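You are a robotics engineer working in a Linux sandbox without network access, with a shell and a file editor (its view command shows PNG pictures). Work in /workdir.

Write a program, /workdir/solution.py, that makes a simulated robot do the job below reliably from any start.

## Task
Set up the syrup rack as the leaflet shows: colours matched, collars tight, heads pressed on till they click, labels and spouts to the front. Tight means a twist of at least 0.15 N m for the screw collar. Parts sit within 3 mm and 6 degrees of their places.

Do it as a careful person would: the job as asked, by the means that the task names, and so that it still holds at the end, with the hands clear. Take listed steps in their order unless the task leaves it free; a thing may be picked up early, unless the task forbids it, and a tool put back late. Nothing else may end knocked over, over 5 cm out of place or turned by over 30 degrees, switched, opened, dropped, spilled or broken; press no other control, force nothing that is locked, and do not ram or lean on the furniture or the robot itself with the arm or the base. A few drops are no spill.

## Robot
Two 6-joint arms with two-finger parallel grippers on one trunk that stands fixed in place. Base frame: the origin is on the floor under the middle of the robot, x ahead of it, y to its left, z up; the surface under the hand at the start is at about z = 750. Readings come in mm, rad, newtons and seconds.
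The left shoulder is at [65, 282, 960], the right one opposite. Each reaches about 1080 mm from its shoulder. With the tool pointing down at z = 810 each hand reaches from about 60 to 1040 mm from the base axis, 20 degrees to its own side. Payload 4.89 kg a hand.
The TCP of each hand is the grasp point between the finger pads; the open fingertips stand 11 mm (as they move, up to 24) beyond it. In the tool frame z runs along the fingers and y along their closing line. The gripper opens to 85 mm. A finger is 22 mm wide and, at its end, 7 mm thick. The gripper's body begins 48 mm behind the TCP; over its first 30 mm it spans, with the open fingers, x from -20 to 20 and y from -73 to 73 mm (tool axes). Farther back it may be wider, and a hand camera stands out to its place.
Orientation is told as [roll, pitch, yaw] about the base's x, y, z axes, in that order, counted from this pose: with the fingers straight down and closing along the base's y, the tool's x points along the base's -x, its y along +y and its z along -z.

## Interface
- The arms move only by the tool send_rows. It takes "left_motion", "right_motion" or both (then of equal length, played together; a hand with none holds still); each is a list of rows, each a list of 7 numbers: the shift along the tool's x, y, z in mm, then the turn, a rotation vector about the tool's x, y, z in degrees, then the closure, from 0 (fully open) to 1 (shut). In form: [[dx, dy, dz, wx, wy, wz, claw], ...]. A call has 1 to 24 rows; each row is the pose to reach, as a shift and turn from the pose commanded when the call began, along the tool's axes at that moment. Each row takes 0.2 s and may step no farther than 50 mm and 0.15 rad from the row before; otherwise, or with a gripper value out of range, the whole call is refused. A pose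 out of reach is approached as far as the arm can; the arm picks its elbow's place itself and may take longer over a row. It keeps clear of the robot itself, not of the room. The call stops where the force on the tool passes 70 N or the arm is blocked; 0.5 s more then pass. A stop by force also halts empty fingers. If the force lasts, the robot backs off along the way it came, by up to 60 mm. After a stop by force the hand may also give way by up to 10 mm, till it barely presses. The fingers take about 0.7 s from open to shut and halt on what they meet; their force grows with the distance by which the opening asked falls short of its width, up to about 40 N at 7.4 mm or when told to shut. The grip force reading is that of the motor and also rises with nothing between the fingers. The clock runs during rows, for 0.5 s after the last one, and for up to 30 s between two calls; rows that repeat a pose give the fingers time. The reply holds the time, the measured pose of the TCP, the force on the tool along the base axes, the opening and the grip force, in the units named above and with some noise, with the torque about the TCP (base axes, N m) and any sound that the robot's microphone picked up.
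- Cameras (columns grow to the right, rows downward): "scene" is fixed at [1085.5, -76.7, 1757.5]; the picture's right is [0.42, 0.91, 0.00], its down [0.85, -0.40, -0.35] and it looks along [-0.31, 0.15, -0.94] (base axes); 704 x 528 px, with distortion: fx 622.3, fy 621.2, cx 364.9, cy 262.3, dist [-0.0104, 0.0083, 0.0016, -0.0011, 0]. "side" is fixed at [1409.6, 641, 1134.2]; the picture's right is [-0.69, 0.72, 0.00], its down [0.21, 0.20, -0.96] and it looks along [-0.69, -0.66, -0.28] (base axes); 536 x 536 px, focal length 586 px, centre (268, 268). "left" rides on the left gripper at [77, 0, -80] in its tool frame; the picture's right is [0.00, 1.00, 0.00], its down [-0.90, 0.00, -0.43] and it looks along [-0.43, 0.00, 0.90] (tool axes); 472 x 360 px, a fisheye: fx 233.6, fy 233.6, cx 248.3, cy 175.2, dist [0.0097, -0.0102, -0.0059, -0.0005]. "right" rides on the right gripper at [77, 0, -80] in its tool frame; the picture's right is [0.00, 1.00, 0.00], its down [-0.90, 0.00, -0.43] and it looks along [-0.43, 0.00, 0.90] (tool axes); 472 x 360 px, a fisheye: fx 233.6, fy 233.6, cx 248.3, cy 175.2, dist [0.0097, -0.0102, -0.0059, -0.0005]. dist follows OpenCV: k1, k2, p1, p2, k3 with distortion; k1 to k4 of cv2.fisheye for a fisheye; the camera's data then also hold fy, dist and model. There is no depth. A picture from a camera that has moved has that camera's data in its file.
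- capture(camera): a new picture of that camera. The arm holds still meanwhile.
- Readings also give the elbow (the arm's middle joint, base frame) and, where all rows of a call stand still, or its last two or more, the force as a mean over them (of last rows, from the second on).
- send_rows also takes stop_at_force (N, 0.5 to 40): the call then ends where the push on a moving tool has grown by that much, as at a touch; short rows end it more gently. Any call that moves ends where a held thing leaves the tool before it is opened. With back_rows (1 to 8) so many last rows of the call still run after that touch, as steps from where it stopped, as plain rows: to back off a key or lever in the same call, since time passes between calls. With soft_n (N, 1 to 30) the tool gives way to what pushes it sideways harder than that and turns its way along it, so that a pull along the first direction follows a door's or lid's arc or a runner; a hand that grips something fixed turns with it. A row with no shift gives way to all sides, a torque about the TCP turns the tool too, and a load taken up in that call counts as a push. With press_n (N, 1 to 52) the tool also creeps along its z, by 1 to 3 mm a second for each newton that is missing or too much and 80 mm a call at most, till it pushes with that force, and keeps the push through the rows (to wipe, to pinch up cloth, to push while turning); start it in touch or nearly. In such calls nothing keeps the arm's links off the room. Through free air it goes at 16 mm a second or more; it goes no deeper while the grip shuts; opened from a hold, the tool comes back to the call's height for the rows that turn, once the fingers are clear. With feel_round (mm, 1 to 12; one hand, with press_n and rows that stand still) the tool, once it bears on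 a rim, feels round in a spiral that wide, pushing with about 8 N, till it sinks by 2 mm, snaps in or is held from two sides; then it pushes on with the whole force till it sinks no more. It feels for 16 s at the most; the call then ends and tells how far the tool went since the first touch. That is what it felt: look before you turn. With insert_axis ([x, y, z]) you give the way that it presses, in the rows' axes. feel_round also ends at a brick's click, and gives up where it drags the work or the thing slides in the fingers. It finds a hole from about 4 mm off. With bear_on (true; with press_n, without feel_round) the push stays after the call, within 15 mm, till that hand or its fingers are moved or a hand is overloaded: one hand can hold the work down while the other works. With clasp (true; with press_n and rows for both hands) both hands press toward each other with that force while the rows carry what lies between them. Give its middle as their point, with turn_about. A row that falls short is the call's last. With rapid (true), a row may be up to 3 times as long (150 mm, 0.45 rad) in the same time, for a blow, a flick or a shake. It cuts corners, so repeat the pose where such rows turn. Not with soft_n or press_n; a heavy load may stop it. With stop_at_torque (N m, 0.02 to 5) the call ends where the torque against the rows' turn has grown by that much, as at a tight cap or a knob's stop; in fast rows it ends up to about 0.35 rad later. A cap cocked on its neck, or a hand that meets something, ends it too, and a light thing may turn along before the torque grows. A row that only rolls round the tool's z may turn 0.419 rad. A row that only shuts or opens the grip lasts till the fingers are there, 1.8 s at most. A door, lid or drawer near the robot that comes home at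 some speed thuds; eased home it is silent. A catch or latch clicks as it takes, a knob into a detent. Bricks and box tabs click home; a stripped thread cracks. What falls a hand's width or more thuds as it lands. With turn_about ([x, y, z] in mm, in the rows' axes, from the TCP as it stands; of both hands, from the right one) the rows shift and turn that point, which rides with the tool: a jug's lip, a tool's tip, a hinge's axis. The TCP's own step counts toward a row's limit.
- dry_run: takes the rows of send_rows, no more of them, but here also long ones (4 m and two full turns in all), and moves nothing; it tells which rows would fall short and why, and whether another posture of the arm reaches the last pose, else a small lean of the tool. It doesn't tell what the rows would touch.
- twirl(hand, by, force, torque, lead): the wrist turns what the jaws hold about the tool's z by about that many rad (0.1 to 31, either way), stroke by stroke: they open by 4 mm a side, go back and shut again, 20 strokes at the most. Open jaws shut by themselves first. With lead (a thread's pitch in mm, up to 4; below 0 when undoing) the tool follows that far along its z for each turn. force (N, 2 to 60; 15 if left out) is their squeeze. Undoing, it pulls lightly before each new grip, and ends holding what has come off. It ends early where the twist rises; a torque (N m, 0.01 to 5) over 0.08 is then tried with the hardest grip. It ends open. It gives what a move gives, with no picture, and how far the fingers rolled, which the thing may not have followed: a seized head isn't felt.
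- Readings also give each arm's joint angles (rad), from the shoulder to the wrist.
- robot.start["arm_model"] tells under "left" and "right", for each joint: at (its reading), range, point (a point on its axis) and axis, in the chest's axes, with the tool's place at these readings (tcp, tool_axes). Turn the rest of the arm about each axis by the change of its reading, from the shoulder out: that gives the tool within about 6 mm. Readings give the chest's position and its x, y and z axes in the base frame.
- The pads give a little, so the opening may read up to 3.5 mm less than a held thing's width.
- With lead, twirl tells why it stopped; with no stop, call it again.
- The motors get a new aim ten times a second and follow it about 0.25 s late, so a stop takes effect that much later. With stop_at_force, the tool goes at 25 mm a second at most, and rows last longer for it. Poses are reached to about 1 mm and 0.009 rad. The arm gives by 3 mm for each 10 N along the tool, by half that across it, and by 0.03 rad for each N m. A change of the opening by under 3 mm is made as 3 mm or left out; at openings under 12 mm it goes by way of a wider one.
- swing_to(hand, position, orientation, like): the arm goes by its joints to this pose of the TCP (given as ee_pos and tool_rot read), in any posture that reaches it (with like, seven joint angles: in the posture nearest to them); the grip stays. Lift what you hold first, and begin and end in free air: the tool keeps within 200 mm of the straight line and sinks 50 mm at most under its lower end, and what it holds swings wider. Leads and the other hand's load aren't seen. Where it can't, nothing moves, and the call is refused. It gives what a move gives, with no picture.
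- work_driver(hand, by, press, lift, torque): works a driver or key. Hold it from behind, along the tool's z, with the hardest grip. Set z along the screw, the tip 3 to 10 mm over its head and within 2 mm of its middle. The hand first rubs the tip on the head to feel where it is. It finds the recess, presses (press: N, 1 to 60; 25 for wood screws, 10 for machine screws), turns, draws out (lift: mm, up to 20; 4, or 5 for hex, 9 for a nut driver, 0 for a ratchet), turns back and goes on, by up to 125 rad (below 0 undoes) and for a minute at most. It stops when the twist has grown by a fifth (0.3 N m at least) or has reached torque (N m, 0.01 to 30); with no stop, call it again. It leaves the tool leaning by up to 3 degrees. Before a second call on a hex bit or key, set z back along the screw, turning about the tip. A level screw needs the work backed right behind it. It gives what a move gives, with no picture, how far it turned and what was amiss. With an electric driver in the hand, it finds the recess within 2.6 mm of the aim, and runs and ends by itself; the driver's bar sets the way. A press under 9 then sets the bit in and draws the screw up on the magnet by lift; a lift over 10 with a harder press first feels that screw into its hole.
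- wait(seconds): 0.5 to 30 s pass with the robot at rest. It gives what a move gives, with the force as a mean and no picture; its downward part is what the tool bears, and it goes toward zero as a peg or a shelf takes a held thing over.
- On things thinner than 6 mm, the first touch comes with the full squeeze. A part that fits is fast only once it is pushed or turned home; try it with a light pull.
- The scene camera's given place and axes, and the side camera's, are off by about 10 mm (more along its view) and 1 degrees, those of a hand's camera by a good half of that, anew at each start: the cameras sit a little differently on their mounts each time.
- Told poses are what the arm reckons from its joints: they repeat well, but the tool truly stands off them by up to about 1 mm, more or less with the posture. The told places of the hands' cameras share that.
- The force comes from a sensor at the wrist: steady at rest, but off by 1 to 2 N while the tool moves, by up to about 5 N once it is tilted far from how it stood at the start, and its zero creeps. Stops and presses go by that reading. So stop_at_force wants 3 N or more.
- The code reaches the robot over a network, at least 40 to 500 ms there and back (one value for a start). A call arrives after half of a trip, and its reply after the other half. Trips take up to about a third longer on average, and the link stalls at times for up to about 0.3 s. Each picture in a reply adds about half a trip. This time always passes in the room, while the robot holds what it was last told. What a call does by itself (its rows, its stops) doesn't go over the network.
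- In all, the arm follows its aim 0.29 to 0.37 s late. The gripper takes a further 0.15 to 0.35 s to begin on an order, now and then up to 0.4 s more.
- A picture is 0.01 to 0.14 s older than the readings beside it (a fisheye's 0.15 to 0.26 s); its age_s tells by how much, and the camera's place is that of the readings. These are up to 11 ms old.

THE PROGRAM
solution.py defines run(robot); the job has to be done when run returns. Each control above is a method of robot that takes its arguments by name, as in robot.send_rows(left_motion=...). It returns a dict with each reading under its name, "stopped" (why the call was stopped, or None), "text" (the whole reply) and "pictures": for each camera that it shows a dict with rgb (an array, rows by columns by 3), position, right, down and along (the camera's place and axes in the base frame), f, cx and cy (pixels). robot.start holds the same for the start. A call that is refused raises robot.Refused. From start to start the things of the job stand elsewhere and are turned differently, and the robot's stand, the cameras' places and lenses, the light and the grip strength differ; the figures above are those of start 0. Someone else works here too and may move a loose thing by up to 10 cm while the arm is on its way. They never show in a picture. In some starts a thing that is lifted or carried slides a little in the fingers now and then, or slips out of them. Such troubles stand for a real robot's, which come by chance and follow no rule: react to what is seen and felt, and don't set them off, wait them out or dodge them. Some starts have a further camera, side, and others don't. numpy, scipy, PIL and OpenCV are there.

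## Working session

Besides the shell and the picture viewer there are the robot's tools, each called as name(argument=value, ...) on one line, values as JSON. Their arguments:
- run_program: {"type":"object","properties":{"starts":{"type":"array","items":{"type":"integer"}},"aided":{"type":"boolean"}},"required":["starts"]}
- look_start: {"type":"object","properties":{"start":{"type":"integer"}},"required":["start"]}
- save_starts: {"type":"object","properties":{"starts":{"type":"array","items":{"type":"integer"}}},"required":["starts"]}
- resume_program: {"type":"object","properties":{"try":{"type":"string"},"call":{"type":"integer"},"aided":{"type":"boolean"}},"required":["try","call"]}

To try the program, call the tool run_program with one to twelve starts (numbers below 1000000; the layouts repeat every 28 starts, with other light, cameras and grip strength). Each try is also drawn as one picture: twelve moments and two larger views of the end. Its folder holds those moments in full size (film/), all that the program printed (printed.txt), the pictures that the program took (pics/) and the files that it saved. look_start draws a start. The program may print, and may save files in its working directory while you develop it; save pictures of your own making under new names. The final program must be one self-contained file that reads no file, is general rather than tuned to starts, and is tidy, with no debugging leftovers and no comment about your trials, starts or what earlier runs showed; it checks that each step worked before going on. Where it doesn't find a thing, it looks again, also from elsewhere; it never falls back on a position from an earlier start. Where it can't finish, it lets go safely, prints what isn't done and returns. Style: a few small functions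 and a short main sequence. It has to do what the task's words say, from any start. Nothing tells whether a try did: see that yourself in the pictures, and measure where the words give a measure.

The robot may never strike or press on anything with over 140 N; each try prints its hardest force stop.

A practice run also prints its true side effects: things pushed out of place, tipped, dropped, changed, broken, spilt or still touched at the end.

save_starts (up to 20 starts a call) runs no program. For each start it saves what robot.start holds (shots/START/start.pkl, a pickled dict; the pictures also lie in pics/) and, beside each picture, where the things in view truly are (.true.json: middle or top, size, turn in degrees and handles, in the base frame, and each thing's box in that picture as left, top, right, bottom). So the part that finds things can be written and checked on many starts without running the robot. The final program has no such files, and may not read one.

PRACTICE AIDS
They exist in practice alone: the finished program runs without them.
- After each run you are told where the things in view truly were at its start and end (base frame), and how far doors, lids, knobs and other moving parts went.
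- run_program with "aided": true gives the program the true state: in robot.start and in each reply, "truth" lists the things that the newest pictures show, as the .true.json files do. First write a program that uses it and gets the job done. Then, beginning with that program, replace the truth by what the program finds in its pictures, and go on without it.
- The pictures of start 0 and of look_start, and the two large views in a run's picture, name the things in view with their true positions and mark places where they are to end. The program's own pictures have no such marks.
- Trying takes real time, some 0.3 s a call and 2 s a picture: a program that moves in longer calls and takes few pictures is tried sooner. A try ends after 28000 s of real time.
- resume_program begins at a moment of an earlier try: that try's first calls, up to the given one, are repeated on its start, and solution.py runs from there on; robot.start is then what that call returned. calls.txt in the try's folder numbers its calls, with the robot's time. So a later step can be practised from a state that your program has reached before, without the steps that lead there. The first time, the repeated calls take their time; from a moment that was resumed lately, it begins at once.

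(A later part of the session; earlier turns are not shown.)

```bash
cd /workdir && cat src/45_*.py src/50_*.py
```

```text
# ---------------------------------------------------------------- finding things by their outlines

FREE = np.array([20, 20, 20, 0.4, 0.4, 0.4])  # how far a fit may shift (mm) and turn (rad) a thing, by base axis
STANDING = np.array([20, 20, 0.02, 1e-4, 1e-4, 0.4])


def hidden(points, view, things):
    return np.any([np.zeros(len(points), bool)] + [thing.hides(points, view.eye) for thing in things], 0)


def showing(thing, points, views):
    """The views that have any of these places in sight, and near enough to show the thing's shape."""
    return [view for view in views
            if (view.shows(view.project(points)) & (view.pixel_size(points) < thing.shape.girth / 6)).any()]


def own_colour(thing, view, pixels, piece):
    own = view.sample(view.tint(thing.colour), pixels)
    pale = thing.shape.pale[piece]
    if pale.any():
        own[pale] = view.sample(view.tint("pale"), pixels[pale])
    return own


def evidence(thing, poses, views, others, slack=0.0, every=1):
    """For each pose: how much of the thing's outline the views show, to within the slack (mm), and how much they could."""
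    total, weight = np.zeros(len(poses)), np.full(len(poses), 0.3 * thing.shape.size)
    for view in showing(thing, apply(poses[::50], thing.shape.edges[::7, 0]).reshape(-1, 3), views):
        which, piece, points, outward, spans = thing.shape.outline(poses, view.eye, every)
        if len(poses) == 1:
            clear = ~hidden(points, view, [thing.at(poses[0])] + others)
        else:
            clear = ~hidden(poses[:, :3, 3], view, others)[which]
        size = view.pixel_size(points)
        step = outward * np.maximum(slack, 1.5 * size)[:, None]
        inner, outer = view.project(points - step), view.project(points + step)
        counts = every * spans / np.maximum(size, 1) ** 2 * (clear & view.shows(inner) & view.shows(outer))
        middle, along = (inner + outer) / 2, (inner - outer)[:, ::-1] * [0.5, -0.5]
        own, across = own_colour(thing, view, inner, piece), view.change(inner, outer, thing.faint)
        plain = across / (1 + across + 2 * view.change(middle + along, middle - along))
        blind = own * (1 - plain) * view.sample(view.burnt, inner) * view.sample(view.burnt, outer)
        total += np.bincount(which, counts * own * plain, len(poses))
        weight += np.bincount(which, counts * (1 - 0.7 * blind), len(poses))
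    return total, weight


def rate(things, views, others):
    """From 0 to 1: how well the views show these things where they are taken to be."""
    total, weight = np.sum([evidence(thing, thing.pose[None], views, [*others, *[o for o in things if o is not thing]])
                            for thing in things], (0, 2))
    return total / weight


def find_edges(thing, view, others, reach):
    """For the pieces of the outline: place, outward way, how far out (mm) the picture has an edge, and weight."""
    _, piece, points, outward, spans = thing.shape.outline(thing.pose[None], view.eye)
    pixels, size = view.project(points), view.pixel_size(points)
    keep = view.shows(pixels) & ~hidden(points, view, others)
    piece, points, outward, spans, pixels, size = (a[keep] for a in (piece, points, outward, spans, pixels, size))
    reach = np.hypot(reach / size, 1.0)[:, None]
    steps = np.arange(-(np.ceil(4 * reach.max(initial=1)) + 5), np.ceil(4 * reach.max(initial=1)) + 6) / 2
    lines = pixels[:, None] + steps[:, None] * (view.project(points + outward * size[:, None]) - pixels)[:, None]
    colours, own = view.sample(view.smooth, lines), own_colour(thing, view, lines, piece)
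    change = colours[:, 5:-3] - colours[:, 3:-5]
    sharp = length(change - 0.5 * change.mean(-1, keepdims=True))
    contrast = sharp / (20 + colours[:, 4:-4].mean(-1))
    peaks = (sharp >= np.roll(sharp, 1, 1)) & (sharp > np.roll(sharp, -1, 1))
    peaks[:, [0, -1]] = False
    merit = peaks * contrast / (contrast + 0.08) * (0.15 + own[:, :-8]) * (1 - 0.4 * own[:, 8:])
    best = np.clip((merit * np.exp(-(steps[4:-4] / reach) ** 2 / 2)).argmax(1), 1, len(steps) - 10)
    rows = np.arange(len(points))
    before, at, after = (sharp[rows, best + k] for k in (-1, 0, 1))
    offsets = steps[4:-4][best] + np.clip((after - before) / (4 * np.maximum(2 * at - before - after, 1e-6)), -0.25, 0.25)
    return points, outward, offsets * size, size, merit[rows, best] * spans / size


def fit(thing, pose, views, others, freedom, reach=4.0, axes=np.eye(3), riders=()):
    """The pose near the given one at which the outline, with that of its riders, lies best on the pictures' edges."""
    views = showing(thing, apply(pose, thing.shape.edges[::7, 0]), views)
    moved, centre, both, motion = np.zeros(6), shift(*pose[:3, 3]), np.kron(np.eye(2), axes), np.eye(4)
    for share in (1, 1, 0.7, 0.5, 0.3, 0.2, 0.1, 0.1) if views else ():
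        group = [member.at(motion @ member.pose) for member in (thing.at(pose), *riders)]
        points, outward, offsets, size, weights = map(np.concatenate, zip(*[
            find_edges(member, view, group + others, reach * share) for view in views for member in group]))
        slopes = np.c_[outward, np.cross(points - group[0].place, outward)] @ both * freedom
        doubt, step = np.hypot(0.6 * size, reach * share / 2), np.zeros(6)
        for _ in range(4):
            trust = 0.2 * weights / (doubt ** 2 + (offsets - slopes @ step) ** 2)
            step = np.linalg.solve(slopes.T @ (slopes * trust[:, None]) + np.eye(6),
                                   slopes.T @ (trust * offsets) - moved / freedom)
        moved += step * freedom
        motion = centre @ nudge(both @ moved) @ inv(centre)
    return motion @ pose


def stands_out(thing, points, views, others):
    """In what share of the views that see them these points have the thing's colour, and other colours around."""
    total, count = np.zeros(len(points)), np.full(len(points), 0.3)
    ring = np.array([turn(Z, angle)[:2, 0] for angle in circle(60)])
    for view in views:
        pixels = view.project(points)
        seen = np.flatnonzero(view.shows(pixels))
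        seen = seen[~hidden(points[seen], view, others)]
        around = pixels[seen, None] + ring * (thing.shape.girth / view.pixel_size(points[seen]))[:, None, None]
        change = view.change(pixels[seen, None], around, thing.faint)
        total[seen] += view.sample(view.tint(thing.colour), pixels[seen]) * (change / (3 + change)).mean(1)
        count[seen] += 1
    return total / count


def in_pocket(pose, rack):
    places = apply(rack.pose, grid(list(POCKETS.values()), [0], [IN_POCKET]))
    return rack.kind == "rack" and length(places - pose[:3, 3]).min() < 6


def has_room(thing, pose, others):
    """Whether the thing could be there: not inside anything else, nor where the fingers have felt nothing."""
    others = [other for other in others if not in_pocket(pose, other)]
    points = apply(pose, thing.shape.edges[:, 0])
    inside = np.any([points[:, 2] < TABLE - 6] + [other.gap(points) < -1 for other in others], 0)
    spine = apply(pose, np.outer(np.linspace(-0.5, 0.5, 5), np.ptp(thing.shape.cores, axis=0)))
    return (inside.mean() < 0.1 and all(length(pose[:3, 3] - place) > 10 for place in thing.missed_at)
            and all(other.gap(spine).min() > 0.3 * thing.shape.girth for other in others))


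def spread_out(poses, scores, apart, count):
    """Indices of the best poses, no two of them alike."""
    chosen = []
    for k in np.argsort(-scores)[:600]:
        if len(chosen) < count and all(length(poses[k, :3, 3] - poses[j, :3, 3]) > apart
                                       or length(poses[k, :3, 2] - poses[j, :3, 2]) > 0.6 for j in chosen):
            chosen.append(k)
    return chosen


def candidates(thing, rests, spots, views, others, step):
    """Out of each way of resting at each spot (x, y, height of the support), the poses that best have the thing's colour."""
    cores = apply(rests, thing.shape.cores)[:, 0]
    heights, level = np.unique(np.round(cores[:, 2] / step) * step, return_inverse=True)
    shares = np.array([stands_out(thing, spots + height * Z, views, others) for height in heights])[level]
    rest, spot = np.unravel_index(np.argsort(-shares, axis=None)[:40000 * len(thing.shape.cores)], shares.shape)
    poses, shares = rests[rest], shares[rest, spot]
    poses[:, :3, 3] += spots[spot] - cores[rest] * (X + Y)
    for core in thing.shape.cores[1:]:
        shares = np.minimum(shares, stands_out(thing, apply(poses, core[None])[:, 0], views, others))
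    return poses[np.argsort(-shares)[:min(40000, (shares >= 0.25 * shares.max()).sum())]]


def rough_ratings(thing, poses, views, others, step):
    return np.concatenate([np.divide(*evidence(thing, some, views, others, 0.7 * step, 3))
                           for some in np.array_split(poses, len(poses) // 2000 + 1)])


def search(thing, rests, spots, views, others, step, freedom):
    """The best pose and its rating: a sample of the candidates shows where to try them all, and the best are fitted."""
    poses = candidates(thing, rests, spots, views, others, step)
    sample = poses[::7]
    promising = sample[spread_out(sample, rough_ratings(thing, sample, views, others, step), 1.5 * step, 30), :3, 3]
    poses = poses[np.argsort(cdist(poses[:, :3, 3], promising).min(1))[:5000]]
    scores = rough_ratings(thing, poses, views, others, step)
    leans = poses[:, 2, 2].round(1)
    chosen = {*spread_out(poses, scores, 1.5 * step, 5), *[np.argmax(scores * (leans == lean)) for lean in set(leans)]}
    fits = [fit(thing, poses[k], views, others, freedom, step) for k in chosen]
    ratings = [rate([thing.at(pose)], views, others) * has_room(thing, pose, others) for pose in fits]
    return fits[np.argmax(ratings)], max(ratings)


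def resting(shape, turns):
    """Those turns, each lifted so that the shape just touches the level zero."""
    return np.array([shift(z=-apply(pose, shape.edges[:, 0])[:, 2].min()) @ pose for pose in turns])


def label_sign(view, pose, others):
    """How surely (1) or surely not (-1) the front face of a flask at this pose bears two lines of print on paper."""
    across, shifts, heights = np.arange(-10, 11, 4), np.arange(-4, 5, 2), [17, 9, 2, -4, -12]
    points = apply(pose, grid(across, [-25.2], shifts, heights) @ [X, Y, Z, Z])
    pixels = view.project(points).reshape(6, 5, 5, 2)
    above, first, between, second, below = view.sample(view.hues, pixels)[..., 2].mean(0).T
    lines = np.min([above - first, 2 * (between - first), below - second], 0).max()
    paper = view.sample(view.tint("pale"), pixels).mean((0, 1)).min()
    return np.clip(min(lines / 0.018, paper / 0.3) - 1, -1, 1) * face_on(view, pose, points, others)


def plates_sign(view, pose, others):
    """How surely (1) or surely not (-1) the front of a rack at this pose bears the coloured name plates."""
    points = [apply(pose, grid(POCKETS[colour] + np.arange(-20, 21, 10), [-43], [-5, 5])) for colour in ("orange", "green")]
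    orange, green = (view.sample(view.hues, view.project(some))[:, 0].mean() for some in points)
    return np.clip((orange - green) / 0.2 - 1, -1, 1) * face_on(view, pose, np.concatenate(points), others)


def face_on(view, pose, points, others):
    """From 0 to 1: how well the view shows these points of a front face."""
    if not view.shows(view.project(points)).all() or hidden(points, view, others).mean() > 0.15:
        return 0.0
    facing = -dot(unit(view.eye - points.mean(0)), pose[:3, 1])
    return np.clip((facing - 0.15) / view.pixel_size(points).mean() * 7 - 0.3, 0, 1)

# ---------------------------------------------------------------- what stands where

REGION = (420, 1020), (-640, 640)
STAND_HOLES = grid([-85], [-72, 0, 72], [4])  # in the board's frame: where the tips of the pumps hang
HINT, SEEN, CLEAR, PLAIN = 0.2, 0.33, 0.47, 0.6  # rising ratings: worth a look, seen, clearly the thing, no better pose
MAT = 6  # the height of the draining boards
GROUND = grid(*[np.arange(*span, 5) for span in REGION], [TABLE]).reshape(np.ptp(REGION[0]) // 5, -1, 3)


def turns(headings, tilts=(0,), rolls=(0,)):
    return [turn(Z, a) @ turn(Y, b) @ turn(Z, c) for a, b, c in itertools.product(headings, tilts, rolls)]


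STANDS = {"leaflet": turns(range(-30, 31, 6)), "board": turns(range(-30, 31, 6)), "rack": turns(range(0, 180, 8)),
          "flask": turns(range(0, 90, 15)), "pump": turns([0]), "collar": turns([0]), "head": turns(circle(15))}
FALLEN = {"flask": turns(circle(15), (90, 72), (0, 45)) + turns(circle(20), (15, 35, 55), (0, 45)),
          "pump": turns(circle(4), [85]), "collar": turns([0], (0, 180)) + turns(circle(15), [90]),
          "head": turns(circle(15), (0, 180)) + turns(circle(15), [84], (13, 167)) + turns(circle(15), [31], [90])}
SMALL = ("pump", "collar", "head")
NEARLY_UPRIGHT = {"rack": 2, "flask": 4, "collar": 10, "head": 10}
STEPS = {"leaflet": 20, "board": 14, "rack": 10, "flask": 10, "pump": 3, "collar": 4, "head": 3.5}


def upright(thing):
    return tilt_of(thing.pose) < 3


class Scene:
    def __init__(self):
        self.leaflet, self.board, self.rack = Thing("leaflet", "pale"), Thing("board", "pale"), Thing("rack", "dark")
        self.flasks, self.pumps, self.heads = ({colour: Thing(kind, colour) for colour in COLOURS[::-1]}
                                               for kind in ("flask", "pump", "head"))
        self.collars = {colour: Thing("collar", "dark") for colour in COLOURS[::-1]}
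        self.things = [self.leaflet, self.board, self.rack]
        for group in (self.flasks, self.pumps, self.collars, self.heads):
            self.things += group.values()
        self.room = None

    def besides(self, *these):
        return [thing for thing in self.things if thing.pose is not None and thing not in these]

    def stack(self, colour):
        """What has been put together in that colour's pocket, from the flask up."""
        return [group[colour] for group in (self.flasks, self.pumps, self.collars, self.heads) if group[colour].home]

    def riders(self):
        return [part for colour in COLOURS for part in self.stack(colour)]

    def searches(self, thing, anywhere):
        """Where and how the thing may rest, the likelier ways first: turns, spots and the freedom of a fit."""
        step, stands = STEPS[thing.kind], STANDS[thing.kind]
        table = grid(*[np.arange(*span, step) for span in REGION], [TABLE])
        if thing.kind not in SMALL:
            yield stands, table, FREE if thing.kind == "flask" else STANDING
        elif self.board.pose is not None:
            spots = STAND_HOLES if thing.kind == "pump" else grid(np.arange(-60, 126, step), np.arange(-115, 116, step), [0])
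            yield stands, apply(self.board.pose, spots), STANDING
        if thing.kind == "flask" or (thing.kind in SMALL and anywhere):
            yield FALLEN[thing.kind], table + MAT / 2 * Z * (thing.kind in SMALL), FREE

    def locate(self, thing, views, anywhere=False, near=None, avoid=()):
        """The pose at which the views show the thing best, and how well."""
        carried = self.riders() if thing is self.rack else []
        others, best, rating = self.besides(thing, *carried), None, 0
        if thing.pose is not None and not avoid:
            best = fit(thing, thing.pose, views, others + carried, STANDING if upright(thing) and not thing.fell else FREE)
            rating = rate([thing.at(best)], views, others + carried)
        for ways, spots, freedom in self.searches(thing, anywhere):
            for place in avoid:
                spots = spots[length((spots - place)[:, :2]) > 30]
            if near is not None:
                spots = spots[length((spots - near)[:, :2]) < 35 + thing.shape.girth]
            if len(spots) and (rating < PLAIN or thing.fell):
                pose, merit = search(thing, resting(thing.shape, ways), spots, views, others, STEPS[thing.kind], freedom)
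                merit *= 0.65 if thing.kind in SMALL and anywhere and self.other_thing_at(pose[:3, 3]) else 1
                best, rating = (pose, merit) if merit > rating + 0.02 else (best, rating)
        return best, rating

    def adopt(self, thing, pose, views):
        """Takes the thing to be there from now on; what stands nearly upright on the table is set quite so."""
        carried = self.riders() if thing is self.rack else []
        stand = resting(thing.shape, turns([heading_of(pose)]))[0]
        foot = pose[2, 3] - stand[2, 3]
        if tilt_of(pose) < NEARLY_UPRIGHT.get(thing.kind, -1) and foot < TABLE + 14:
            support = TABLE + MAT * (foot > TABLE + MAT / 2)
            pose = fit(thing, shift(*pose[:2, 3], support) @ stand, views, self.besides(thing), STANDING)
        if carried and dot(pose[:3, 0], thing.pose[:3, 0]) < 0:
            pose = pose @ turn(Z, 180)
        for part in carried:
            part.pose = pose @ inv(thing.pose) @ part.pose
        thing.vouched = thing.is_at(pose)
        thing.pose, thing.sure, thing.fell = pose, True, False
        thing.faces_known = bool(carried) or thing.kind not in ("flask", "rack")

    def find(self, thing, views):
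        """Looks for the thing in these views; one that is known already has to show clearly, and near to where it was."""
        pose, rating = self.locate(thing, views, near=thing.place if thing.sure else None)
        if rating > (CLEAR if thing.sure else SEEN):
            self.adopt(thing, pose, views)
            thing.sure = rating > CLEAR

    def find_front(self, thing, views):
        """Turns the pose of a flask or the rack so that its front is the side with the label or the name plates."""
        sign, poses = (label_sign, turns(circle(90))) if thing.kind == "flask" else (plates_sign, turns(circle(180)))
        votes = [sum(sign(view, thing.pose @ pose, self.besides(thing)) for view in views) for pose in poses]
        thing.pose = thing.pose @ poses[np.argmax(votes)]
        thing.faces_known = max(votes) - sorted(votes)[-2] > 0.6 and max(votes) > -0.3

    def map_room(self, views):
        """For each spot of the table, how far it is to anything but bare wood and the things that are known."""
        spots = GROUND.reshape(-1, 3)
        wood, count = np.zeros(len(spots)), np.zeros(len(spots))
        for view in views:
            pixels = view.project(spots)
            seen = view.shows(pixels) & (view.pixel_size(spots) < 3) & ~hidden(spots + 2 * Z, view, self.besides())
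            wood, count = wood + seen * view.sample(view.tint("wood"), pixels), count + seen
        under = np.any([thing.gap(spots + 10 * Z) < 8 for thing in (self.rack, *self.flasks.values())
                        if thing.pose is not None and thing.place[2] < TABLE + 60], 0)
        bare = ((wood > 0.3 * count) | under).reshape(GROUND.shape[:2]).astype(np.uint8)
        bare = cv2.morphologyEx(bare, cv2.MORPH_CLOSE, np.ones((3, 3)))
        self.room = 5 * cv2.distanceTransform(np.pad(bare, 1), cv2.DIST_L2, 5)[1:-1, 1:-1]

    def other_thing_at(self, place):
        """Whether something that has no part in the job stood at this place from the start."""
        return self.room_at(place) == 0 and not self.board.stands_by(place[None], 25)

    def gap(self, points):
        """The distance from each point to things that have no part in the job, which may be as tall as a cup."""
        room, above = self.room_at(points), np.maximum(points[..., 2] - TABLE - 70, 0)
        known = self.board.stands_by(points, room + 25) | self.leaflet.stands_by(points, room + 25)
        return np.where(known, np.inf, np.hypot(room, above))

    def room_at(self, points):
        cells = np.clip(np.round((points - GROUND[0, 0])[..., :2] / 5).astype(int), 0, np.array(self.room.shape) - 1)
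        return self.room[cells[..., 0], cells[..., 1]]
```

```bash
cd /workdir && cat src/35_*.py src/60_*.py src/70_*.py
```

```text
# ---------------------------------------------------------------- the arms' joints and bulk

SIDES = {"right": np.array([1, 1, 1]), "left": np.array([1, -1, 1])}  # the left arm is the right one's mirror image
ARM_BASE = np.array([60, -420, 960])
UPPER_ARM, FOREARM, WRIST_ASIDE, WRIST, TOOL, LINK_RADIUS = 425, 392, 134, 100, 242, 62
# The first joint is kept from swinging across to where the other hand waits.
JOINT_RANGE = np.array([(-2.8, 0.9), (-1.5, 1.85), (0.16, 2.7), (-1.05, 4.6), (0.4, 2.75), (-2.95, 2.95)])


def outward_and_aside(heading):
    cos, sin = np.cos(heading), np.sin(heading)
    return cos * X + sin * Y, cos * Y - sin * X


def forward(side, joints):
    """The tool's pose, and a chain of points from the elbow to the wrist."""
    heading, shoulder, elbow, first, second, roll = np.moveaxis(joints[..., None], -2, 0)
    out, aside = outward_and_aside(heading)
    bend = ARM_BASE + UPPER_ARM * (np.sin(shoulder) * out + np.cos(shoulder) * Z)
    end = bend + FOREARM * (np.sin(shoulder + elbow) * out + np.cos(shoulder + elbow) * Z)
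    link = np.cos(shoulder + elbow - first) * out - np.sin(shoulder + elbow - first) * Z
    wrist = end + WRIST_ASIDE * aside + WRIST * link
    z = np.cos(second) * aside + np.sin(second) * np.cross(aside, link)
    x = -np.cos(roll) * link - np.sin(roll) * np.cross(z, link)
    x, z, place = (vector * SIDES[side] for vector in (x, z, wrist + TOOL * z))
    pose = np.tile(np.eye(4), (*joints.shape[:-1], 1, 1))
    pose[..., :3, :] = np.stack([x, np.cross(z, x), z, place], -1)
    chain = [bend + share * (end - bend) for share in np.linspace(0, 1, 7)]
    chain += [end + WRIST_ASIDE / 2 * aside, end + WRIST_ASIDE * aside, wrist]
    return pose, np.stack(chain, -2) * SIDES[side]


def backward(side, pose):
    """The joint angles for a pose of the tool, elbow up; nan where it is out of reach."""
    x, _, z, place = np.moveaxis(pose[..., :3, :] * SIDES[side][:, None], -1, 0)
    wrist = place - TOOL * z - ARM_BASE
    with np.errstate(invalid="ignore"):
        heading = np.arctan2(wrist[..., 1], wrist[..., 0]) - np.arcsin(WRIST_ASIDE / length(wrist[..., :2]))
        out, aside = outward_and_aside(heading[..., None])
        link = unit(np.cross(z, aside))
        end = wrist - WRIST * link - WRIST_ASIDE * aside
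        elbow = np.arccos((dot(end, end) - UPPER_ARM ** 2 - FOREARM ** 2) / (2 * UPPER_ARM * FOREARM))
    shoulder = (np.arctan2(dot(end, out), end[..., 2])
                - np.arctan2(FOREARM * np.sin(elbow), UPPER_ARM + FOREARM * np.cos(elbow)))
    first = shoulder + elbow - np.arctan2(-link[..., 2], dot(link, out))
    roll = np.arctan2(dot(np.cross(x, link), z), -dot(link, x))
    return np.stack([heading, shoulder, elbow, first, np.arccos(np.clip(dot(z, aside), -1, 1)), roll], -1)


def joint_room(joints):
    """How far (rad) the nearest joint is from the end of its range; negative where the pose can't be had."""
    return np.nan_to_num(np.minimum(joints - JOINT_RANGE[:, 0], JOINT_RANGE[:, 1] - joints).min(-1), nan=-1)


def finger_balls(opening):
    """Balls (x, y, z, radius in the tool's frame) that fill the fingers and their links."""
    half = opening / 2
    tip = np.sqrt(57.5 ** 2 - (half - 5.7) ** 2) - 33
    balls = [(x, half + 4, tip - back, 4) for x in (-7, 0, 7) for back in (4, 11, 18, 25, 32)]
    for x in (-6, 6):
        balls += [(x, half + 9, tip - 43, 9), (x, half + 21, tip - 51, 10), (x, half / 2 + 40, tip / 2 - 62, 13),
                  (x * 1.5, half / 2 + 11, tip / 2 - 58, 11), (x, 55 + half / 8, -64 - half / 2, 15)]
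    return np.concatenate([balls, np.array(balls) * [1, -1, 1, 1]])


PALM_BALLS = np.array([(0, y, -68, 20) for y in (-24, 0, 24)] + [(0, 0, z, 44) for z in (-115, -145, -175, -205)]
                      + [(-44, y, z, 15) for y in (-8, 8) for z in (-94, -110)])
CAMERA_BALLS = np.array([(77, -14, -90, 26), (77, 14, -90, 26), (50, 0, -112, 26)])


def body_balls(side, joints, opening, extra=CAMERA_BALLS):
    """Middles and radii of balls that fill the arm from the elbow on."""
    pose, chain = forward(side, joints)
    hand = np.concatenate([finger_balls(opening), PALM_BALLS, extra])
    return np.concatenate([apply(pose, hand[:, :3]), chain], -2), np.r_[hand[:, 3], np.full(chain.shape[-2], LINK_RADIUS)]


def tool_pose(side, reply):
    pose = shift(*reply[side + "_ee_pos"])
    pose[:3, :3] = Rotation.from_euler("xyz", reply[side + "_tool_rot"]).as_matrix()
    return pose @ DOWN


def robot_balls(reply):
    both = [body_balls(side, backward(side, tool_pose(side, reply)), reply[side + "_gripper_width"]) for side in SIDES]
    return [np.concatenate(column) for column in zip(*both)]

# ---------------------------------------------------------------- moving a hand

OPEN = 85.0
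OVERHEAD = TABLE + 185  # a hand and its load stay above this while they travel
CROCKERY = 40  # the arm's links keep this high, for they reach over things that are not known
SLOPES = np.array([Z] + [Z + slope * turn(Z, angle)[:3, 0] for slope in (0.3, 0.7) for angle in circle(45)])


class Trouble(Exception):
    """A step did not go as planned; it may go better after another look."""


class DeadEnd(Trouble):
    """Trouble that another look seldom cures."""


def between(start, end, step):
    """Poses along the straight way, no more than step mm and a small turn apart."""
    way = np.r_[end[:3, 3] - start[:3, 3], six_of(end @ inv(start))[3:]]
    count = int(max(length(way[:3]) / step, length(way[3:]) / (0.003 * step))) + 1
    poses = [nudge(way * k / count) @ shift(*-start[:3, 3]) @ start for k in range(1, count + 1)]
    return [shift(*start[:3, 3]) @ pose for pose in poses]


class Hand:
    def __init__(self, robot, side, scene):
        self.robot, self.side, self.scene, self.reply = robot, side, scene, robot.start
        self.opening = self.parting = OPEN  # the opening asked for now, and the one that frees the load
        self.camera_error = np.zeros(6)
        self.load = self.hold = self.manner = None  # the thing in the fingers, its pose in the tool's frame, how it is held
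        self.origin = self.goal = None  # where that was taken from, and where it is to go
        self.other = None

    @property
    def pose(self):
        return tool_pose(self.side, self.reply)

    @property
    def width(self):
        return self.reply[self.side + "_gripper_width"]

    @property
    def push(self):
        return self.reply[self.side + "_wrist_force"][2]

    def send(self, poses, **options):
        """Goes through these poses and comes to rest; tells whether something stopped it."""
        poses, start = [*poses, *[poses[-1]] * 3], self.pose
        for first in range(0, len(poses), 20):
            rows = [[*six_of(inv(start) @ pose) * np.repeat([1, 180 / np.pi], 3), 1 - self.opening / OPEN]
                    for pose in poses[first:first + 20]]
            self.reply = self.robot.send_rows(**{self.side + "_motion": np.array(rows).tolist()}, **options)
            start = poses[min(first + 20, len(poses)) - 1]
            self.mind_load()
            if self.reply["stopped"]:
                return True
            if "out of reach" in self.reply["text"]:
                raise Trouble(f"the {self.side} hand fell short of its aim")
        return False

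    def mind_load(self):
        if self.load:
            self.load.pose = self.pose @ self.hold
            self.load.fast |= self.load.kind == "head" and "snap" in (self.reply.get("heard") or "")
            if self.width < 3 or "left the tool" in (self.reply["stopped"] or ""):
                lost, self.load, self.opening = self.load, None, self.parting
                over_goal = length((lost.place - self.goal[:3, 3])[:2]) < 15
                lost.pose = self.goal if over_goal else shift(z=TABLE) @ resting(lost.shape, [lost.pose])[0]
                lost.sure, lost.fell = lost.fast, not lost.fast
                raise Trouble(f"the {lost} slipped out of the fingers")

    def glide(self, pose, step=25):
        if self.send(between(self.pose, pose, step)):
            raise Trouble(f"the {self.side} hand was stopped on its way")

    def settle_at(self, pose):
        self.glide(pose, 15)
        if length(self.pose[:3, 3] - pose[:3, 3]) > 0.3:
            self.glide(pose)

    def feel(self, pose, force, step=1.5):
        """Goes there slowly, unless it touches something; tells whether it did."""
        step = max(step, length(pose[:3, 3] - self.pose[:3, 3]) / 16)
        return self.send(between(self.pose, pose, step), stop_at_force=force)

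    def spread(self, opening):
        self.opening = opening
        self.send([self.pose])

    def let_go(self):
        self.load = None
        self.spread(self.parting)

    def look(self):
        picture = self.robot.capture(camera=self.side)["pictures"][self.side]
        return View(picture, robot_balls(self.reply), self.camera_error)

    def gap(self, points):
        """The distance from each point to this arm."""
        middles, radii = body_balls(self.side, backward(self.side, self.pose), self.width)
        return (cdist(points.reshape(-1, 3), middles) - radii).min(1).reshape(points.shape[:-1])

    def clearance(self, joints, opening, things, floor=TABLE, empty=False):
        """For each posture, the least gap between the arm with its load and these things or the floor."""
        extra = CAMERA_BALLS
        if self.load and not empty:
            extra = np.r_[extra, np.c_[apply(self.hold, self.load.shape.balls[:, :3]), self.load.shape.balls[:, 3]]]
        middles, radii = body_balls(self.side, joints, opening, extra)
        floor = np.maximum(floor, TABLE + CROCKERY * (radii == LINK_RADIUS))
        return (np.min([middles[..., 2] - floor] + [thing.gap(middles) for thing in things], 0) - radii).min(-1)

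    def ascent(self, pose, opening, things):
        """Postures that lead up from there on the clearest slope, and the index from which they are overhead."""
        ways = np.tile(pose, (len(SLOPES), 32, 1, 1))
        ways[..., :3, 3] += SLOPES[:, None] * np.arange(0, 480, 15)[:, None]
        best, least = None, np.inf
        for slope, way, joints in zip(SLOPES, ways, backward(self.side, ways)):
            sound = np.r_[True, (joint_room(joints[1:]) > -0.05) & (np.abs(np.diff(joints, axis=0)).max(1) < 0.5), False]
            joints = joints[:sound.argmin()]
            overhead = self.clearance(joints, opening, [], OVERHEAD) > 0
            if overhead.any():
                first = overhead.argmax()
                gaps = self.clearance(joints[:first + 1], opening, things)
                cost = np.mean(np.maximum(15 - gaps, 0) ** 2) + 4 * length(slope) + max(first + 8 - len(joints), 0)
                if self.load:  # it is best not carried along the table's front edge
                    cost += max(way[first, 0, 3] - self.scene.rack.place[0] - 40, 0) / 25
                if cost < least:
                    best, least = (joints, first), cost
        if best is None:
            raise Trouble(f"the {self.side} hand has no way up")
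        return best

    def route(self, pose):
        """Postures that lead there over the things on the table."""
        if joint_room(backward(self.side, pose)) < -0.05:
            raise Trouble(f"the {self.side} hand can't reach where it has to go")
        things, opening = [self.other, *self.scene.besides(self.load)], self.width if self.load else self.opening
        (up, first), (down, last) = (self.ascent(end, opening, things) for end in (self.pose, pose))
        for more in range(0, 16, 3):
            up_part, down_part = up[:first + more + 1], down[:last + more + 1]
            across = np.linspace(up_part[-1], down_part[-1], 2 + int(np.abs(up_part[-1] - down_part[-1]).max() / 0.02))
            gaps = self.clearance(across, opening, things, OVERHEAD - 50)
            if gaps.min() > min(25, gaps[0] - 2, gaps[-1] - 2):
                return np.concatenate([up_part, across, down_part[::-1]])
        raise Trouble(f"the {self.side} hand has no clear way")

    def travel(self, pose):
        way = self.route(pose)
        poses = forward(self.side, way)[0]
        turned = Rotation.from_matrix(np.swapaxes(poses[:-1, :3, :3], 1, 2) @ poses[1:, :3, :3]).magnitude()
        rows = np.r_[0, np.cumsum(np.maximum(length(np.diff(poses[:, :3, 3], axis=0)) / 38, turned / 0.12) + 1e-9)]
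        paces = np.minimum(1, 0.35 * np.arange(1, int(rows[-1]) + 5))
        paces = np.cumsum(np.minimum(paces, paces[::-1]))
        postures = np.array([np.interp(paces * rows[-1] / paces[-1], rows, joint) for joint in way.T]).T
        if self.send(list(forward(self.side, postures)[0])):
            raise Trouble(f"the {self.side} hand was stopped on its way")

# ---------------------------------------------------------------- looking

# For the right hand, mirrored for the left: the spot in view, and the heading, lean and length of the line of sight.
SURVEY = [((700, -300), 0, 25, 440), ((740, -280), 80, 30, 470), ((720, -260), 150, 10, 430),
          ((660, -260), 0, 0, 430), ((720, -300), -80, 30, 470), ((760, -20), 20, 18, 425)]
PARKED = np.array([420, -520, 1130])


def viewpoint(target, heading, lean, distance):
    """The pose of the tool whose camera has the target a little above the middle of its picture."""
    return shift(*target) @ turn(Z, heading) @ turn(Y, -lean) @ shift(z=distance) @ turn(Y, 15) @ DOWN @ shift(-77, 0, 80)


def survey(hand):
    views, mirror = [], SIDES[hand.side]
    for spot, heading, lean, distance in SURVEY:
        hand.travel(viewpoint(np.r_[spot, TABLE] * mirror, heading * mirror[1], lean, distance))
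        views.append(hand.look())
    return views


def look_around(hand, target, count, distance):
    """Pictures of the target from sides as different as the arm can reach."""
    poses = np.array([viewpoint(target, *way, distance) for way in grid(circle(20), (15, 25, 38))])
    joints, things = backward(hand.side, poses), hand.scene.besides(hand.load)
    usable = joint_room(joints) > 0.05
    usable[usable] = hand.clearance(joints[usable], OPEN, things, TABLE + 110) > 25
    poses = poses[usable]
    eyes = apply(poses, np.array([[77, 0, -80]]))[:, 0]
    chosen, views = [int(length(eyes - hand.pose[:3, 3]).argmin())] if len(poses) else [], []
    while 0 < len(chosen) < count:
        chosen.append(int(length(eyes[:, None] - eyes[chosen]).min(1).argmax()))
    for k in sorted(set(chosen), key=lambda k: joints[usable][k, 5]):
        hand.travel(poses[k])
        views.append(hand.look())
    return views


def park(hand):
    pose = shift(*PARKED * SIDES[hand.side]) @ DOWN
    if length(hand.pose[:3, 3] - pose[:3, 3]) > 20:
        hand.travel(pose)


def alone(hand):
    """Gets the other hand out of this one's way."""
    park(hand.other)
    return hand


class Cell:
    """The robot's two hands and what they know of the table."""

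    def __init__(self, robot):
        self.robot, self.scene = robot, Scene()
        self.hands = right, left = [Hand(robot, side, self.scene) for side in SIDES]
        right.other, left.other = left, right

    def holder(self, thing):
        return next((hand for hand in self.hands if hand.load is thing), None)

    def free_hands(self, place):
        return sorted((hand for hand in self.hands if not hand.load),
                      key=lambda hand: length(ARM_BASE * SIDES[hand.side] - place))

    def look_at(self, place, count, distance):
        return look_around(alone(self.free_hands(place)[0]), place, count, distance)

    def get_to_know(self):
        scene, views = self.scene, []
        for hand in self.hands:
            hand.glide(shift(z=60) @ hand.pose)
        for hand in self.hands:
            own = survey(alone(hand))
            hand.camera_error = calibrate(own)
            views += own
        for thing in (scene.leaflet, scene.board, scene.rack, *scene.flasks.values()):
            scene.find(thing, views)
        if scene.board.sure:
            views += self.look_at(scene.board.place + 45 * scene.board.pose[:3, 0], 3, 290)
        for thing in scene.things:
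            if thing.kind in SMALL:
                scene.find(thing, views)
        for thing in scene.things:
            if thing.sure and not thing.faces_known:
                scene.find_front(thing, views)
        scene.map_room(views)
        return True

    def hints(self, thing, views, tried):
        """Places worth a close look: where the thing was last, then what resembles it in ever more pictures."""
        if thing.pose is not None:
            yield thing.place
        hands = self.free_hands(Z if thing.pose is None else thing.place)
        for hand in [None] * bool(views) + hands:
            views += survey(alone(hand)) if hand else []
            for _ in range(3 if hand is hands[-1] else 1):
                pose, rating = self.scene.locate(thing, views, True, avoid=tried)
                if rating < (HINT if hand is hands[-1] else SEEN):
                    break
                yield pose[:3, 3]

    def look_for(self, thing):
        scene, views, tried, finds = self.scene, [], [], []
        for place in self.hints(thing, views, tried):
            close = self.look_at(place, 4, 240 + 1.4 * thing.shape.girth)
            views += close
            if thing.kind in SMALL:
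                scene.find(scene.board, views)
            pose, rating = scene.locate(thing, close, True, place, tried)
            again = thing.kind in SMALL and rating > HINT and thing.is_at(pose)
            finds.append((pose, rating * (1.25 if again else 1), close))
            tried.append(place)
            if finds[-1][1] > CLEAR:
                break
        pose, rating, close = max(finds, key=lambda find: find[1], default=(None, 0, None))
        if rating < SEEN:
            raise DeadEnd(f"the {thing} is nowhere to be seen")
        scene.adopt(thing, pose, close)
        if not thing.faces_known:
            scene.find_front(thing, views)

    def know(self, thing):
        """Makes sure that the thing's pose is known, and which side is its front."""
        if self.holder(thing):
            return
        if not thing.sure:
            self.look_for(thing)
        if not thing.faces_known and upright(thing):
            self.scene.find_front(thing, self.look_at(thing.place, 4, 260))


def refit(view, things, others, reach):
    """The motion that lays these things, as one, on the picture's edges, and how well it shows them then."""
    first, *riders = things
    freedom = STANDING.copy() if upright(first) else FREE / 10
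    freedom[5] *= 1e-3 if first.kind in ("pump", "collar") else 1
    motion = fit(first, first.pose, [view], others, freedom, reach, riders=riders) @ inv(first.pose)
    return motion, rate([thing.at(motion @ thing.pose) for thing in things], [view], others)


def confirm(scene, view, things):
    """Refits things that sit together to a new picture; it is trouble if that covers their place but doesn't show them."""
    if view.shows(view.project(apply(things[0].pose, things[0].shape.edges[:, 0]))).mean() < 0.1:
        return None
    tight, loose = (refit(view, things, scene.besides(*things), reach) for reach in (1.5, 5))
    motion, rating = loose if loose[1] > max(tight[1] + 0.06, CLEAR) else tight
    doubted, least = scene.rack if things[0].home else things[0], 0.42 if things[0] is scene.rack else 0.27
    if rating > least:
        for thing in things if upright(things[0]) else ():
            thing.pose = motion @ thing.pose
    elif not doubted.vouched or (doubted is scene.rack and rating < least / 2):  # else it is put down to glare
        doubted.sure = False
        raise Trouble(f"the {things[0]} is not where it was")
    return rating


def sight_head(view, head, others=()):
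    """Measures where a head is and how it is turned, at the height that it is taken to have; gives its rating."""
    poses = head.pose @ np.array(turns(range(-24, 25, 4)))
    poses = poses[np.argmax(np.divide(*evidence(head, poses, [view], list(others), 1.2)))], head.pose
    fits = [head.at(fit(head, pose, [view], list(others), STANDING / 4, 3)) for pose in poses]
    ratings = [rate([each], [view], others) for each in fits]
    head.pose = fits[int(ratings[0] < ratings[1] + 0.04)].pose
    return max(ratings)
```

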